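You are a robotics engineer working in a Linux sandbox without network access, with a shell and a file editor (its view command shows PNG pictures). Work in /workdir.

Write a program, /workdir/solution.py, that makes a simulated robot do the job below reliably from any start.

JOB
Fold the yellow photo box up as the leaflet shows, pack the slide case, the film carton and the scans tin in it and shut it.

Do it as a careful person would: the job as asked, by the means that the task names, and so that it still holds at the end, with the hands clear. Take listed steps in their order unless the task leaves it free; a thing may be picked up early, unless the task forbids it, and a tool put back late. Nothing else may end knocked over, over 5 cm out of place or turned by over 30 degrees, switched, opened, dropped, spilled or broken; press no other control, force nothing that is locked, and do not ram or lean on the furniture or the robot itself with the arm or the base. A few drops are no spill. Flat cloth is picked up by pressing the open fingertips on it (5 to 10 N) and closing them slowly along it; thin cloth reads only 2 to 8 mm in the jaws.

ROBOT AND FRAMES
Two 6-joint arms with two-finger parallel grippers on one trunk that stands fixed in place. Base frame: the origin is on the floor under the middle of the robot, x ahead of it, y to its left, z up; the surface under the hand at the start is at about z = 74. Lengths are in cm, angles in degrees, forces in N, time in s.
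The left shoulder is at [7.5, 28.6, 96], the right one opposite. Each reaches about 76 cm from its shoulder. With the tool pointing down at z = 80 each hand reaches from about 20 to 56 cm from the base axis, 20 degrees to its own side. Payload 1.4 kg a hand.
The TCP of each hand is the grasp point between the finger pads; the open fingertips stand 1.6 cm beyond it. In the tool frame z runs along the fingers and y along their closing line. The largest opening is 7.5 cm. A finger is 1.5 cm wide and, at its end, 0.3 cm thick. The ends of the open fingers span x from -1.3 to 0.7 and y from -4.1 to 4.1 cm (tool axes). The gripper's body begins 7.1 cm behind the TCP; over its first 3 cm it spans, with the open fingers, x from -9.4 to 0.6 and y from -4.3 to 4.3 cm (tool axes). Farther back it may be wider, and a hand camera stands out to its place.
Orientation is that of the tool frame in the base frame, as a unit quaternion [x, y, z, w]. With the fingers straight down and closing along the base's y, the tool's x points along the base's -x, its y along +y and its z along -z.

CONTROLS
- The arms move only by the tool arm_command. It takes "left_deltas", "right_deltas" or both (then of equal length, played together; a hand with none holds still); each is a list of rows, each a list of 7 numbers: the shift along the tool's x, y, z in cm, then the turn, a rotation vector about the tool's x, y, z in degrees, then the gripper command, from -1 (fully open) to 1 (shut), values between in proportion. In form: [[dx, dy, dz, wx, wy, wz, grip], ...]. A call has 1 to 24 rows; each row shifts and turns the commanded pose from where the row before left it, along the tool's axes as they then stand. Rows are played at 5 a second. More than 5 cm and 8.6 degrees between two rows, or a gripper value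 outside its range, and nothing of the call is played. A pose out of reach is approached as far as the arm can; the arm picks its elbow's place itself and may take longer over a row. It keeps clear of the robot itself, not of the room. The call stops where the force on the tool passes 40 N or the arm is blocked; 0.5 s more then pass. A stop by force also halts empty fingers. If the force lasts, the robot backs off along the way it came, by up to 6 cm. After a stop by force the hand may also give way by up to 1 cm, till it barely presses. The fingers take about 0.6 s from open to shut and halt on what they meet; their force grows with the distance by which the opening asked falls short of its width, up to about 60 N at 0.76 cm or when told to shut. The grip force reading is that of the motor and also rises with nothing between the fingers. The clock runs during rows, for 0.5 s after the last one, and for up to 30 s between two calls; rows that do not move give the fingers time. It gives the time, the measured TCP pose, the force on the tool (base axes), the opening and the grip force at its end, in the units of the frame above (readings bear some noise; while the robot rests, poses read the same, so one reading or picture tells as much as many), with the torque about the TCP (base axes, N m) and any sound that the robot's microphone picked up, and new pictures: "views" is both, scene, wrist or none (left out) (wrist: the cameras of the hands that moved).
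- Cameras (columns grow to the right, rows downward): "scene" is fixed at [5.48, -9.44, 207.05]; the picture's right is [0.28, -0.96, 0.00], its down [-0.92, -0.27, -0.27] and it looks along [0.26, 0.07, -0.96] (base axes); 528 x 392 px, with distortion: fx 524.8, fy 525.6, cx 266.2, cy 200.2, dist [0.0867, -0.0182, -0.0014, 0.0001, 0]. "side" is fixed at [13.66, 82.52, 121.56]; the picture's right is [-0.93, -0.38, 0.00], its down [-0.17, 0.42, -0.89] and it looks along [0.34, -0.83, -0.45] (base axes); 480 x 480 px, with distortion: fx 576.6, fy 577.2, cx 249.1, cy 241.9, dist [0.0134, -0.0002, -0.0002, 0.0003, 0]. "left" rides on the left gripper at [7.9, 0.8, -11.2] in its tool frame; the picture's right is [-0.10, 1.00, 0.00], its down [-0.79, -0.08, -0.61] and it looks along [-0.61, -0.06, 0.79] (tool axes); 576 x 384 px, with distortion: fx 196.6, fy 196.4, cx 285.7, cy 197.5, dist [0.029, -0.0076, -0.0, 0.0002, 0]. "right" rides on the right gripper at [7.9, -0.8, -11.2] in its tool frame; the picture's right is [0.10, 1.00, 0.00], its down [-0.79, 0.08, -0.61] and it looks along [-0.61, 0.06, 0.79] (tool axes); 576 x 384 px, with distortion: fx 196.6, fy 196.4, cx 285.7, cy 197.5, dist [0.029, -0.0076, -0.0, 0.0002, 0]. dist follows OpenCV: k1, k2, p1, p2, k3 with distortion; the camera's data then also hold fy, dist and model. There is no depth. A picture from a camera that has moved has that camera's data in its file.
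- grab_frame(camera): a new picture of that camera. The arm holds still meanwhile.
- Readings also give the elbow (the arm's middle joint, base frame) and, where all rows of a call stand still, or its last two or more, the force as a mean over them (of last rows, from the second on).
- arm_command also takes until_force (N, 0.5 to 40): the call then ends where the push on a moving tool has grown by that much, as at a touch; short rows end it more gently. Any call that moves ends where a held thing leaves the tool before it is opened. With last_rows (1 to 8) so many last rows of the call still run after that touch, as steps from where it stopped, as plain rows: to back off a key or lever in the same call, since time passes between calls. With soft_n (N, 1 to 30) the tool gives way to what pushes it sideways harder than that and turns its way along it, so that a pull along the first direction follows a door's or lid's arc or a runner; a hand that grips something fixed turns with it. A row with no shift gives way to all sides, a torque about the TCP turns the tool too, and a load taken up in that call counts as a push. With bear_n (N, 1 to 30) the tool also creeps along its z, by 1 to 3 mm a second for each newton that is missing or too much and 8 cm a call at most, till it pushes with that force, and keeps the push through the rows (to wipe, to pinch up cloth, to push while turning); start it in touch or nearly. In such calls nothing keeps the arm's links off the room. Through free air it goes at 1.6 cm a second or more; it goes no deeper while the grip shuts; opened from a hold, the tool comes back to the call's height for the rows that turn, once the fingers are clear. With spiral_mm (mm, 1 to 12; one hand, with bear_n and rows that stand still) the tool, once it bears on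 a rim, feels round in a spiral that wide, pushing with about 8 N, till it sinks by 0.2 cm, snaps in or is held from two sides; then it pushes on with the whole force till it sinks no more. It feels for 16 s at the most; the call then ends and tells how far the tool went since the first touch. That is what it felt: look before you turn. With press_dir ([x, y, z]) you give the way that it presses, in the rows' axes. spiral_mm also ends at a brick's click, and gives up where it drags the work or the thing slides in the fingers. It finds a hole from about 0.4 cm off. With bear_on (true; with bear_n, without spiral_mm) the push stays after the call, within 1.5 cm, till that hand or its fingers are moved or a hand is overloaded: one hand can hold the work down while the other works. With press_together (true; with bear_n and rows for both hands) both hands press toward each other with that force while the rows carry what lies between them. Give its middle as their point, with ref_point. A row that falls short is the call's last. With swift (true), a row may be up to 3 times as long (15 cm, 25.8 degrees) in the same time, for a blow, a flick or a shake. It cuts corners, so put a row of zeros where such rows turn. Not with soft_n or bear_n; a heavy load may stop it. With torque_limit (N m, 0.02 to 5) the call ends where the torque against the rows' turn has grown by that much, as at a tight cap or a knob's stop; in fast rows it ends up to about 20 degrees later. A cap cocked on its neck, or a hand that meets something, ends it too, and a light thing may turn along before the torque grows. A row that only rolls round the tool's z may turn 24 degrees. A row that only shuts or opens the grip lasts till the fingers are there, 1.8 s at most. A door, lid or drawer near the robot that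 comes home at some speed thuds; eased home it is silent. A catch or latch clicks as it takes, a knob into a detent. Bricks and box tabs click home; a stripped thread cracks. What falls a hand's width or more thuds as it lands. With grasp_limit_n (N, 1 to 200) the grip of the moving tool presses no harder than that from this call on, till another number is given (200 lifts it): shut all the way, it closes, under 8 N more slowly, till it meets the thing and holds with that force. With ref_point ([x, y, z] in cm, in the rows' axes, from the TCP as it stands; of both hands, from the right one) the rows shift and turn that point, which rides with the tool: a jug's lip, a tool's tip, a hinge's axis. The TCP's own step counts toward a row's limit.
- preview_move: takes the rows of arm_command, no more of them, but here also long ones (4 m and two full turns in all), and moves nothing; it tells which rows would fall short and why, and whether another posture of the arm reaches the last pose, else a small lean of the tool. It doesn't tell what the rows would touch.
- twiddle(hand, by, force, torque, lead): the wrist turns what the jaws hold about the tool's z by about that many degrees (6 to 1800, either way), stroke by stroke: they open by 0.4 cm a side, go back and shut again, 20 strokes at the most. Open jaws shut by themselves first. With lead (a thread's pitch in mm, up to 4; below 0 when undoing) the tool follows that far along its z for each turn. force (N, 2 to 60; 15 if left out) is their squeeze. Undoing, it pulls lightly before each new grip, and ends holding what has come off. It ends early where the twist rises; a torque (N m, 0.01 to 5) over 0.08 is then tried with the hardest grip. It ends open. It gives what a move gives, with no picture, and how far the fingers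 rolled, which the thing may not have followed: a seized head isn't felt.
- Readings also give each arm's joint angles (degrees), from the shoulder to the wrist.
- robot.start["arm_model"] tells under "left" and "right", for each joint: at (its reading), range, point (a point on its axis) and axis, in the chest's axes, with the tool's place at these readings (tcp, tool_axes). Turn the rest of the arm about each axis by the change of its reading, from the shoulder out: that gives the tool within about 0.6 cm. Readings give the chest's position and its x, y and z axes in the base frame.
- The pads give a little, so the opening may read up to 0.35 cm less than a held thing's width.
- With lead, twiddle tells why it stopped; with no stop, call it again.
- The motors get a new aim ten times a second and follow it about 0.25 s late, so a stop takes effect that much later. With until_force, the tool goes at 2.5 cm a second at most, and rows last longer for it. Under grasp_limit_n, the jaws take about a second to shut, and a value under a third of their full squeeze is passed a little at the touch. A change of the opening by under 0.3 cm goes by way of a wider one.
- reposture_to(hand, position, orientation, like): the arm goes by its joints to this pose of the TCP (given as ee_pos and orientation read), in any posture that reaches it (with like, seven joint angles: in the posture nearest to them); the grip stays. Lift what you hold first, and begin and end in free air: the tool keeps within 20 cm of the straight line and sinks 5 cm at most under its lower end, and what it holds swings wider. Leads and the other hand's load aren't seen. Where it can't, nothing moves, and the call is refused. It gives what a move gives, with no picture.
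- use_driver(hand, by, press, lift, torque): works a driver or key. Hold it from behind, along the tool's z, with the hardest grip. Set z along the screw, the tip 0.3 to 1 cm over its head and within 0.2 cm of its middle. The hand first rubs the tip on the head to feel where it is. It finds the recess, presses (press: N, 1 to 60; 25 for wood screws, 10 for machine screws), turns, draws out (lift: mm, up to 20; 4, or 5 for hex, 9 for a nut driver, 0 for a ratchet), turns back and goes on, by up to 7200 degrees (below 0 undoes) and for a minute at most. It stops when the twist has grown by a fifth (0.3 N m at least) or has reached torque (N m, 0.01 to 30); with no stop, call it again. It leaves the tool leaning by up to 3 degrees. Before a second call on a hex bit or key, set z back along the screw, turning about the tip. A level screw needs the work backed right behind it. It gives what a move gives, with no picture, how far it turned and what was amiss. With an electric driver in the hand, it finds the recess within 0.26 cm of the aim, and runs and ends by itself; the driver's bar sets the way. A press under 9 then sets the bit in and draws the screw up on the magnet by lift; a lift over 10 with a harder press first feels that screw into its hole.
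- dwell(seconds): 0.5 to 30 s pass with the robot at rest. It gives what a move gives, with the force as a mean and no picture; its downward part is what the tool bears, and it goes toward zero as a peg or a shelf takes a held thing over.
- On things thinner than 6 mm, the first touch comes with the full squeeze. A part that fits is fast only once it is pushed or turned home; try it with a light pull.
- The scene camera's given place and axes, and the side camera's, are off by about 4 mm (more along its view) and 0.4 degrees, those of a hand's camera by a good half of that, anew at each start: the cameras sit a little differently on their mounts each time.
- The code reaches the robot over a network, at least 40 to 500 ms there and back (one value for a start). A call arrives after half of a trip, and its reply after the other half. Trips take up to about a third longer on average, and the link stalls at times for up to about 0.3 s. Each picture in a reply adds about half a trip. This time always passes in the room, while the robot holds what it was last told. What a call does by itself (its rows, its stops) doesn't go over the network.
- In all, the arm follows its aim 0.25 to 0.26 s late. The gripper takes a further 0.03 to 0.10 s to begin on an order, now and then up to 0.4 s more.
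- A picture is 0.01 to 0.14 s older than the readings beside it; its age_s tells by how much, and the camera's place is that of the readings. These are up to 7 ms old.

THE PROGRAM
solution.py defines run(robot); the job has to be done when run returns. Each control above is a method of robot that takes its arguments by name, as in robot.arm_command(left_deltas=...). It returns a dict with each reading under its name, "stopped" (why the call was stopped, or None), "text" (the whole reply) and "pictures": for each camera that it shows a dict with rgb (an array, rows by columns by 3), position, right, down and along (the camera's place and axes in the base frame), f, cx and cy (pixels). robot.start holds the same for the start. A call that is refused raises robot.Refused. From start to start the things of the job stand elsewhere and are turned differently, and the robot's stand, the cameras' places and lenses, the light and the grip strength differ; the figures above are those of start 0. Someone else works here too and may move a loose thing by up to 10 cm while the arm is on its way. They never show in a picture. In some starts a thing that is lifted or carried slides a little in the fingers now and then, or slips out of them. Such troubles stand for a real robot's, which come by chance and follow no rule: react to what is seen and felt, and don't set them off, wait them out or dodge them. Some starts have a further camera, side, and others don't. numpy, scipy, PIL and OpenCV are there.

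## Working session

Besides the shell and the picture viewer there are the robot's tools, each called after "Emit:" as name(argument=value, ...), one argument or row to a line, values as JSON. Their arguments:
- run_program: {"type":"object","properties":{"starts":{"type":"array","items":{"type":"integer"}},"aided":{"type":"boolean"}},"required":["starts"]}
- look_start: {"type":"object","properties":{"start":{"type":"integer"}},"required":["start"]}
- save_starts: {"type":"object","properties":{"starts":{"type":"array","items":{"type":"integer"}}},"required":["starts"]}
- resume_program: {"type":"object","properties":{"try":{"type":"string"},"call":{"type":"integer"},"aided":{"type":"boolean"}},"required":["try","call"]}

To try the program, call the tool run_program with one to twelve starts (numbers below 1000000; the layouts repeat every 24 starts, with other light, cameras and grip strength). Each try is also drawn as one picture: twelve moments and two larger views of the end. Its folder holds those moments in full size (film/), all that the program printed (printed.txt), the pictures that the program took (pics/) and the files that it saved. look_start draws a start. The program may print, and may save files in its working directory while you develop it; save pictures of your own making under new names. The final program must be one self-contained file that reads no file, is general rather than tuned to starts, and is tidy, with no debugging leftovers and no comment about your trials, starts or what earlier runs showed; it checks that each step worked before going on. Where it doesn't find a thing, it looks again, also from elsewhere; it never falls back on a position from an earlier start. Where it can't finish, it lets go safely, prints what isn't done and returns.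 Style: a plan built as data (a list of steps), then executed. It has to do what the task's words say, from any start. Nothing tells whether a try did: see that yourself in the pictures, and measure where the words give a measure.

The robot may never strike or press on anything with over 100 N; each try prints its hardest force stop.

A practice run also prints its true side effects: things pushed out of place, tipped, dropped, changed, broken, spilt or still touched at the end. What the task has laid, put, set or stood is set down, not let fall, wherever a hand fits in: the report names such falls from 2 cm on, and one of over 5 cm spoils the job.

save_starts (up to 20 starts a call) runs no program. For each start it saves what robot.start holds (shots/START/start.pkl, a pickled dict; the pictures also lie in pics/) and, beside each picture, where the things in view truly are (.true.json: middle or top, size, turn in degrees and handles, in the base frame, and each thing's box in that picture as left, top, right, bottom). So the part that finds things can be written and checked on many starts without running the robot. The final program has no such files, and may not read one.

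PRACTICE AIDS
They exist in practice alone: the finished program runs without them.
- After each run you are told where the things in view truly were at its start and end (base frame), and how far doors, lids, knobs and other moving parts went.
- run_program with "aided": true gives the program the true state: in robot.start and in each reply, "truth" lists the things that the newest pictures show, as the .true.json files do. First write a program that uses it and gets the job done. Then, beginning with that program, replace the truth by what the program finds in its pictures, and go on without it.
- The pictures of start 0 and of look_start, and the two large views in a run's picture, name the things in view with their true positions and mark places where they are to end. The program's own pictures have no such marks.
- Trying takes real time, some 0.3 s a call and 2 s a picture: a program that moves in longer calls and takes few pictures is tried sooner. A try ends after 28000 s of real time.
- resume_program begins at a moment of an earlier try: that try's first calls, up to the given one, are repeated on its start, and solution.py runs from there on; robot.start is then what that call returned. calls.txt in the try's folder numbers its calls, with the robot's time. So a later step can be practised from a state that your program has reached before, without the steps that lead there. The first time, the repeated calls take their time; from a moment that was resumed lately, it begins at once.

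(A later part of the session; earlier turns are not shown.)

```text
truly, at the start (base frame, cm): yellow photo box middle [47.6, 1.8, 74.1], turned 12.0 degrees; slide case middle [53.4, -30.3, 75.1], turned 19.0 degrees; yellow photo box inside top [47.5, 1.9, 74.3], turned 12.0 degrees; film carton middle [63.5, -15.6, 75.9], turned 60.0 degrees; scans tin middle [39.5, -24.8, 74.9], turned 152.0 degrees; yellow photo box left back ear middle [34.4, 9.4, 74.1], turned to 0.0 degrees (shut 90.0, open 0.0); yellow photo box left side middle [36.5, -0.6, 74.1], turned to -0.0 degrees (shut 90.0, open 0.0); yellow photo box left front ear middle [38.6, -10.6, 74.1], turned to -0.0 degrees (shut 90.0, open 0.0); yellow photo box left lid wing middle [33.3, 19.6, 74.1], turned to 0.0 degrees (shut 90.0, open 0.0); yellow photo box back wall middle [45.4, 11.9, 74.1], turned to -0.0 degrees (shut 90.0, open 0.0); yellow photo box inner wall middle [51.0, -14.1, 74.1], turned to -0.0 degrees (shut 90.0, open 0.0); yellow photo box wall top middle [50.3, -11.3, 74.1], turned to -0.0 degrees (shut 90.0, open 0.0); yellow photo box lid middle [43.4, 21.4, 74.1], turned to 0.0 degrees (shut 90.0, open 0.0); yellow photo box front wall middle [49.7, -8.3, 74.1], turned to -0.0 degrees (shut 90.0, open 0.0); yellow photo box lid flap middle [41.4, 30.6, 74.1], turned to 0.0 degrees (shut 90.0, open 0.0); yellow photo box right back ear middle [56.5, 14.1, 74.1], turned to 0.0 degrees (shut 90.0, open 0.0)
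truly, at the end (base frame, cm): yellow photo box middle [41.8, 5.0, 74.1], turned -1.0 degrees; slide case middle [38.3, 5.1, 75.4], turned 89.0 degrees; yellow photo box inside top [41.8, 5.2, 74.3], turned -1.0 degrees; film carton middle [45.3, 8.5, 76.2], turned -2.0 degrees; scans tin middle [45.4, 2.5, 75.2], turned -88.0 degrees; yellow photo box left back ear middle [36.2, 12.4, 76.8], turned to 89.6 degrees (shut 90.0, open 0.0); yellow photo box back wall middle [41.9, 12.7, 76.8], turned to 89.3 degrees (shut 90.0, open 0.0); yellow photo box right back ear middle [47.6, 12.3, 76.8], turned to 89.6 degrees (shut 90.0, open 0.0); yellow photo box left lid wing middle [33.7, 5.4, 77.1], turned to 92.1 degrees (shut 90.0, open 0.0); yellow photo box left side middle [33.1, 5.1, 76.8], turned to 89.6 degrees (shut 90.0, open 0.0); yellow photo box lid middle [41.8, 5.6, 79.1], turned to 93.4 degrees (shut 90.0, open 0.0)
truly, parts that move: yellow photo box left back ear turns from 90 (shut) to 0 (open) degrees: 0 at the start, -7.3 to 164.8 on the way, 89.6 at the end; yellow photo box left side turns from 90 (shut) to 0 (open) degrees: -0 at the start, -0 to 138.1 on the way, 89.6 at the end; yellow photo box left front ear turns from 90 (shut) to 0 (open) degrees: -0 at the start, -7.3 to 172 on the way, 89.6 at the end; yellow photo box left lid wing turns from 90 (shut) to 0 (open) degrees: 0 at the start, 0 to 157.7 on the way, 92.1 at the end; yellow photo box back wall turns from 90 (shut) to 0 (open) degrees: -0 at the start, -1.9 to 90.5 on the way, 89.3 at the end; yellow photo box inner wall turns from 90 (shut) to 0 (open) degrees: -0 at the start, -0.1 to 130.8 on the way, 99.3 at the end; yellow photo box wall top turns from 90 (shut) to 0 (open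) degrees: -0 at the start, -1.1 to 80.9 on the way, 79.8 at the end; yellow photo box lid turns from 90 (shut) to 0 (open) degrees: 0 at the start, -1.2 to 93.4 on the way, 93.4 at the end
The box is folded, packed and shut.

start 232: the program ran to its end; ended at 999 s after 533 calls; force stops 4, the hardest at 48 N; side effects: none; picture: runs/062_start232/film.png
truly, at the start (base frame, cm): yellow photo box middle [39.2, 21.5, 74.1], turned 17.0 degrees; slide case middle [53.7, -16.6, 75.1], turned -8.0 degrees; yellow photo box inside top [39.1, 21.7, 74.3], turned 17.0 degrees; film carton middle [54.4, -0.7, 75.9], turned 60.0 degrees; scans tin middle [35.3, -4.1, 74.9], turned 85.0 degrees; yellow photo box left side middle [28.4, 18.2, 74.1], turned to -0.0 degrees (shut 90.0, open 0.0); yellow photo box front wall middle [42.2, 11.6, 74.1], turned to -0.0 degrees (shut 90.0, open 0.0); yellow photo box left front ear middle [31.4, 8.4, 74.1], turned to -0.0 degrees (shut 90.0, open 0.0); yellow photo box wall top middle [43.1, 8.8, 74.1], turned to -0.0 degrees (shut 90.0, open 0.0); yellow photo box inner wall middle [43.9, 5.9, 74.1], turned to -0.0 degrees (shut 90.0, open 0.0); yellow photo box back wall middle [36.2, 31.4, 74.1], turned to -0.0 degrees (shut 90.0, open 0.0); yellow photo box left back ear middle [25.4, 28.0, 74.1], turned to 0.0 degrees (shut 90.0, open 0.0); yellow photo box right side middle [50.0, 24.8, 74.1], turned to -0.0 degrees (shut 90.0, open 0.0); yellow photo box right front ear middle [53.0, 15.0, 74.1], turned to -0.0 degrees (shut 90.0, open 0.0); yellow photo box right back ear middle [47.0, 34.6, 74.1], turned to 0.0 degrees (shut 90.0, open 0.0); yellow photo box lid middle [33.3, 40.8, 74.1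], turned to 0.0 degrees (shut 90.0, open 0.0)
truly, at the end (base frame, cm): yellow photo box middle [35.5, 9.2, 74.1], turned 8.0 degrees; slide case middle [32.0, 8.8, 75.4], turned 98.0 degrees; yellow photo box inside top [35.5, 9.3, 74.3], turned 8.0 degrees; film carton middle [38.5, 12.8, 76.2], turned 7.0 degrees; scans tin middle [39.8, 6.9, 75.2], turned 153.0 degrees; yellow photo box left back ear middle [28.9, 15.6, 76.8], turned to 91.8 degrees (shut 90.0, open 0.0); yellow photo box back wall middle [34.5, 16.8, 76.8], turned to 88.7 degrees (shut 90.0, open 0.0); yellow photo box right back ear middle [40.2, 17.2, 76.8], turned to 89.5 degrees (shut 90.0, open 0.0); yellow photo box lid middle [35.4, 9.8, 79.1], turned to 94.0 degrees (shut 90.0, open 0.0); yellow photo box left lid wing middle [27.4, 8.5, 77.1], turned to 91.4 degrees (shut 90.0, open 0.0); yellow photo box left side middle [26.9, 8.0, 76.8], turned to 89.7 degrees (shut 90.0, open 0.0); yellow photo box right lid wing middle [43.4, 10.6, 77.1], turned to 94.9 degrees (shut 90.0, open 0.0); yellow photo box right side middle [44.1, 10.3, 76.8], turned to 89.6 degrees (shut 90.0, open 0.0)
truly, parts that move: yellow photo box left side turns from 90 (shut) to 0 (open) degrees: -0 at the start, -0 to 146.7 on the way, 89.7 at the end; yellow photo box front wall turns from 90 (shut) to 0 (open) degrees: -0 at the start, -0.4 to 90.7 on the way, 89.6 at the end; yellow photo box left front ear turns from 90 (shut) to 0 (open) degrees: -0 at the start, -27.9 to 172 on the way, 89.6 at the end; yellow photo box wall top turns from 90 (shut) to 0 (open) degrees: -0 at the start, -1.1 to 80.5 on the way, 79.2 at the end; yellow photo box inner wall turns from 90 (shut) to 0 (open) degrees: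 -0 at the start, -0.1 to 130.4 on the way, 99.9 at the end; yellow photo box back wall turns from 90 (shut) to 0 (open) degrees: -0 at the start, -1.2 to 90.6 on the way, 88.7 at the end; yellow photo box left back ear turns from 90 (shut) to 0 (open) degrees: 0 at the start, -27.9 to 168.8 on the way, 91.8 at the end; yellow photo box right side turns from 90 (shut) to 0 (open) degrees: -0 at the start, -0 to 145.4 on the way, 89.6 at the end
The box is folded, packed and shut.

start 233: the program ran to its end; ended at 1076 s after 599 calls; force stops 2, the hardest at 44 N; side effects: none; picture: runs/062_start233/film.png
truly, at the start (base frame, cm): yellow photo box middle [32.7, 4.5, 74.1], turned -7.0 degrees; slide case middle [33.1, -20.9, 75.1], turned 145.0 degrees; yellow photo box inside top [32.8, 4.7, 74.3], turned -7.0 degrees; film carton middle [45.0, -25.2, 75.9], turned -173.0 degrees; scans tin middle [29.0, -31.4, 74.9], turned -120.0 degrees; yellow photo box left side middle [21.5, 5.9, 74.1], turned to -0.0 degrees (shut 90.0, open 0.0); yellow photo box front wall middle [31.5, -5.7, 74.1], turned to -0.0 degrees (shut 90.0, open 0.0); yellow photo box left front ear middle [20.3, -4.3, 74.1], turned to -0.0 degrees (shut 90.0, open 0.0); yellow photo box back wall middle [34.0, 14.8, 74.1], turned to -0.0 degrees (shut 90.0, open 0.0); yellow photo box left back ear middle [22.8, 16.1, 74.1], turned to 0.0 degrees (shut 90.0, open 0.0); yellow photo box wall top middle [31.1, -8.7, 74.1], turned to -0.0 degrees (shut 90.0, open 0.0); yellow photo box inner wall middle [30.7, -11.6, 74.1], turned to -0.0 degrees (shut 90.0, open 0.0); yellow photo box right side middle [44.0, 3.1, 74.1], turned to -0.0 degrees (shut 90.0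, open 0.0); yellow photo box right front ear middle [42.7, -7.1, 74.1], turned to -0.0 degrees (shut 90.0, open 0.0); yellow photo box right back ear middle [45.2, 13.3, 74.1], turned to 0.0 degrees (shut 90.0, open 0.0); yellow photo box lid middle [35.2, 24.5, 74.1], turned to 0.0 degrees (shut 90.0, open 0.0)
truly, at the end (base frame, cm): yellow photo box middle [36.1, 5.2, 74.1], turned 11.0 degrees; slide case middle [32.5, 4.8, 75.4], turned -78.0 degrees; yellow photo box inside top [36.1, 5.4, 74.3], turned 11.0 degrees; film carton middle [39.0, 9.3, 76.2], turned -169.0 degrees; scans tin middle [40.2, 3.8, 75.2], turned 42.0 degrees; yellow photo box back wall middle [34.6, 12.8, 76.8], turned to 87.8 degrees (shut 90.0, open 0.0); yellow photo box left back ear middle [29.1, 11.3, 76.8], turned to 90.1 degrees (shut 90.0, open 0.0); yellow photo box right back ear middle [40.3, 13.5, 76.8], turned to 89.5 degrees (shut 90.0, open 0.0); yellow photo box lid middle [36.0, 5.9, 79.3], turned to 93.7 degrees (shut 90.0, open 0.0); yellow photo box left lid wing middle [28.1, 4.0, 77.2], turned to 92.9 degrees (shut 90.0, open 0.0); yellow photo box left side middle [27.6, 3.5, 76.8], turned to 89.6 degrees (shut 90.0, open 0.0); yellow photo box right lid wing middle [43.9, 7.1, 77.2], turned to 95.6 degrees (shut 90.0, open 0.0); yellow photo box right side middle [44.6, 6.9, 76.8], turned to 89.6 degrees (shut 90.0, open 0.0)
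truly, parts that move: yellow photo box left side turns from 90 (shut) to 0 (open) degrees: -0 at the start, -0 to 139.4 on the way, 89.6 at the end; yellow photo box front wall turns from 90 (shut) to 0 (open) degrees: -0 at the start, -0.4 to 91.6 on the way, 89.5 at the end; yellow photo box left front ear turns from 90 (shut) to 0 (open) degrees: -0 at the start, -9.3 to 172 on the way, 89.6 at the end; yellow photo box back wall turns from 90 (shut) to 0 (open) degrees: -0 at the start, -1.2 to 90.6 on the way, 87.8 at the end; yellow photo box left back ear turns from 90 (shut) to 0 (open) degrees: 0 at the start, -9.3 to 170.6 on the way, 90.1 at the end; yellow photo box wall top turns from 90 (shut) to 0 (open) degrees: -0 at the start, -0.8 to 81.7 on the way, 81.2 at the end; yellow photo box inner wall turns from 90 (shut) to 0 (open) degrees: -0 at the start, -0.1 to 109.7 on the way, 97.9 at the end; yellow photo box right side turns from 90 (shut) to 0 (open) degrees: -0 at the start, -0 to 142.4 on the way, 89.6 at the end
The box is folded, packed and shut.
```

```bash
cd /workdir; rm -rf src_062; cp -r src src_062; cp solution.py /tmp/solution_062.py; cmp solution.py runs/062_start222/solution.py && echo same
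python3 - <<'E'
import glob,cv2,numpy as np
def sheet(files,out,size):
    T=[]
    for tag,f in files:
        a=cv2.resize(cv2.imread(f),size); cv2.putText(a,tag,(4,18),0,.6,(255,255,255),2); T.append(a)
    cv2.imwrite(out,np.vstack([np.hstack(T[i:i+4]) for i in range(0,12,4)]))
ds=sorted(glob.glob('runs/062_start*'))
sheet([(d[-3:],sorted(glob.glob(d+'/pics/*_right.png'))[-1]) for d in ds],'/tmp/a.png',(432,288))
sheet([(d[-3:],sorted(glob.glob(d+'/film/*.png'))[-1]) for d in ds],'/tmp/b.png',(432,320))
E
```

```text
same
```

View /tmp/a.png

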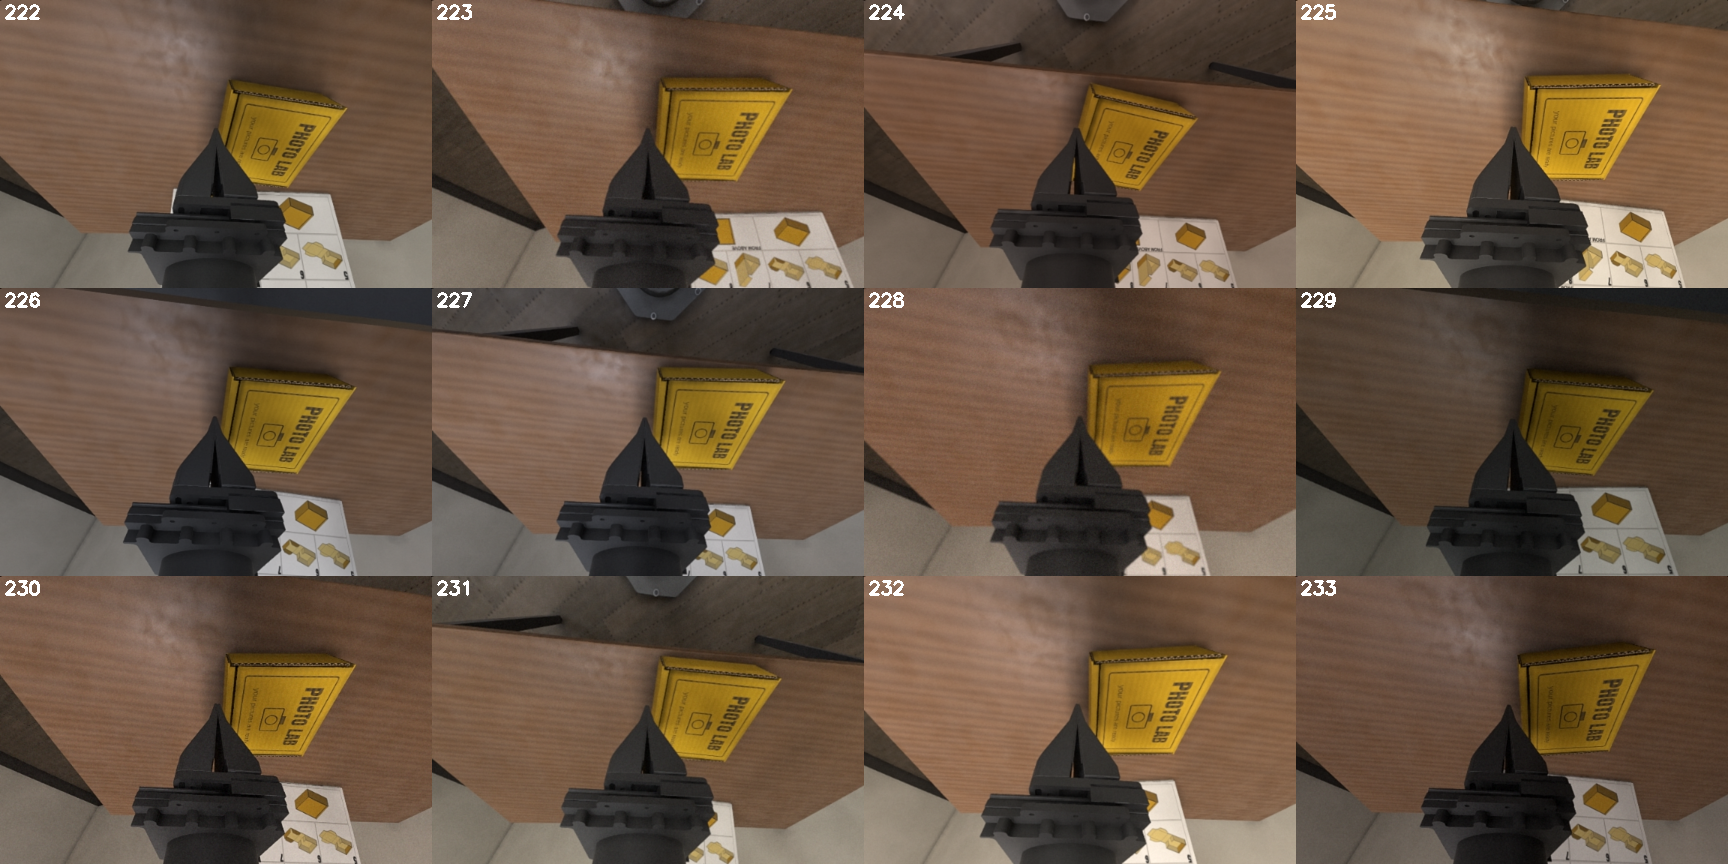

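View /tmp/b.png

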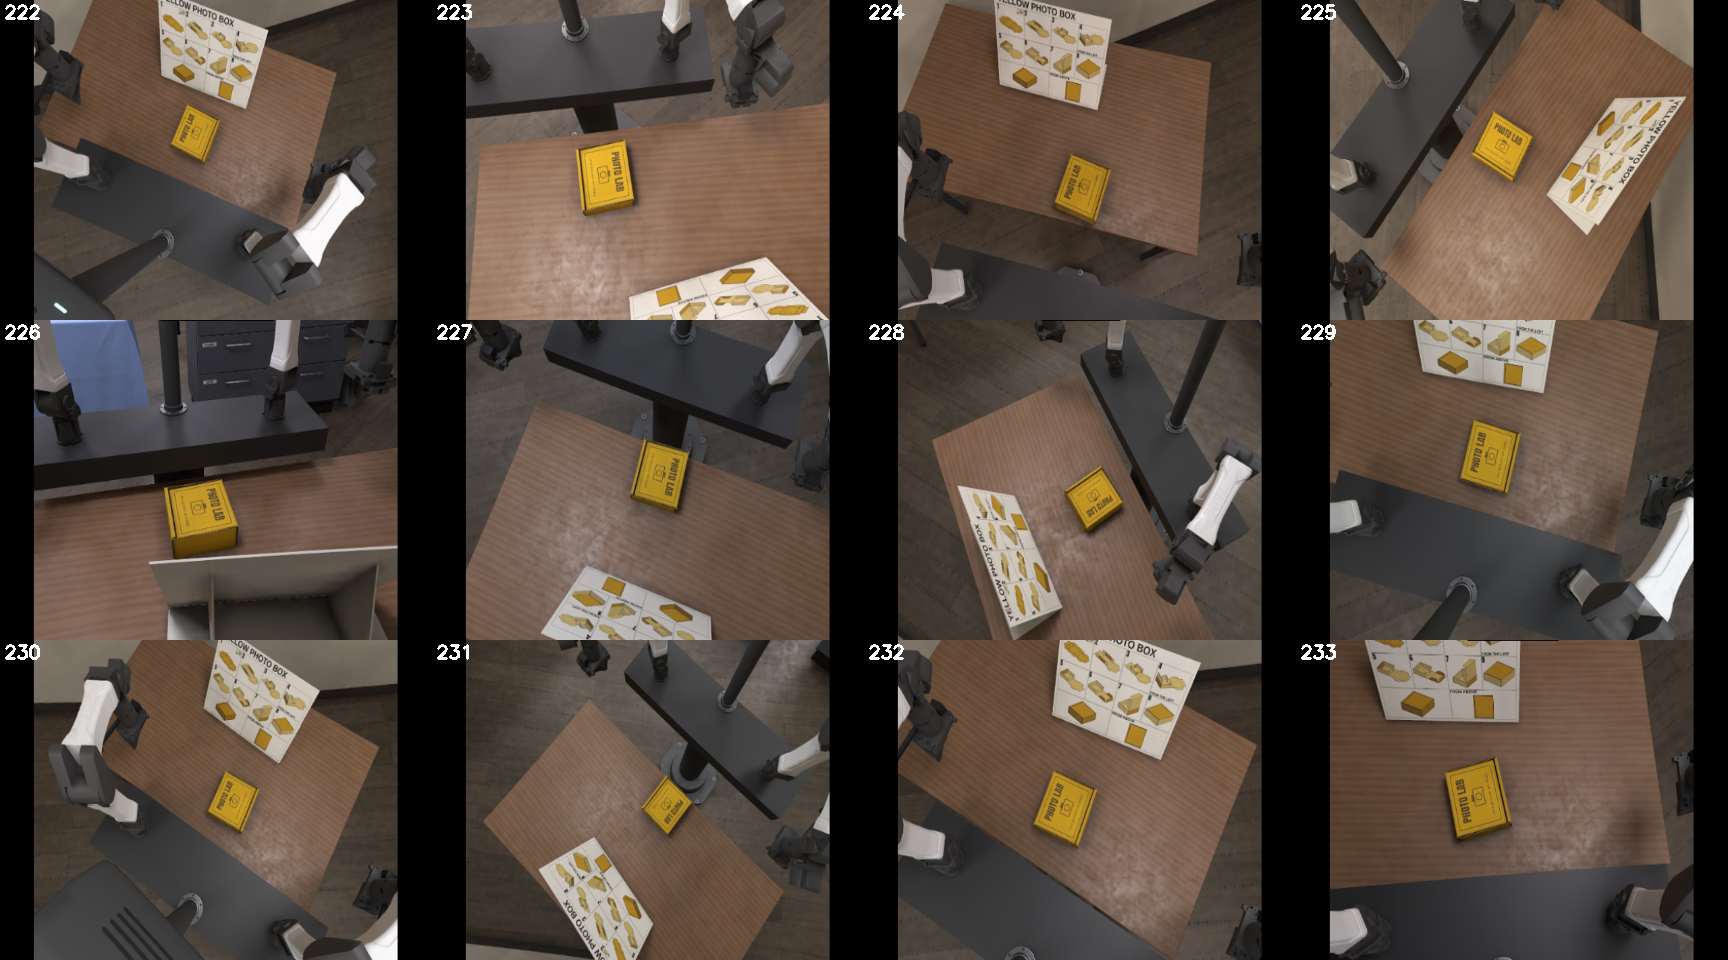

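```bash
cd /workdir && cmp solution.py /tmp/solution_062.py && echo "identical to run 062" && python3 -m py_compile solution.py && echo compiles && wc -l solution.py && grep -nE "open\(|truth|pickle|imwrite|\.save\(" solution.py | head
```

```text
identical to run 062
compiles
2413 solution.py
```

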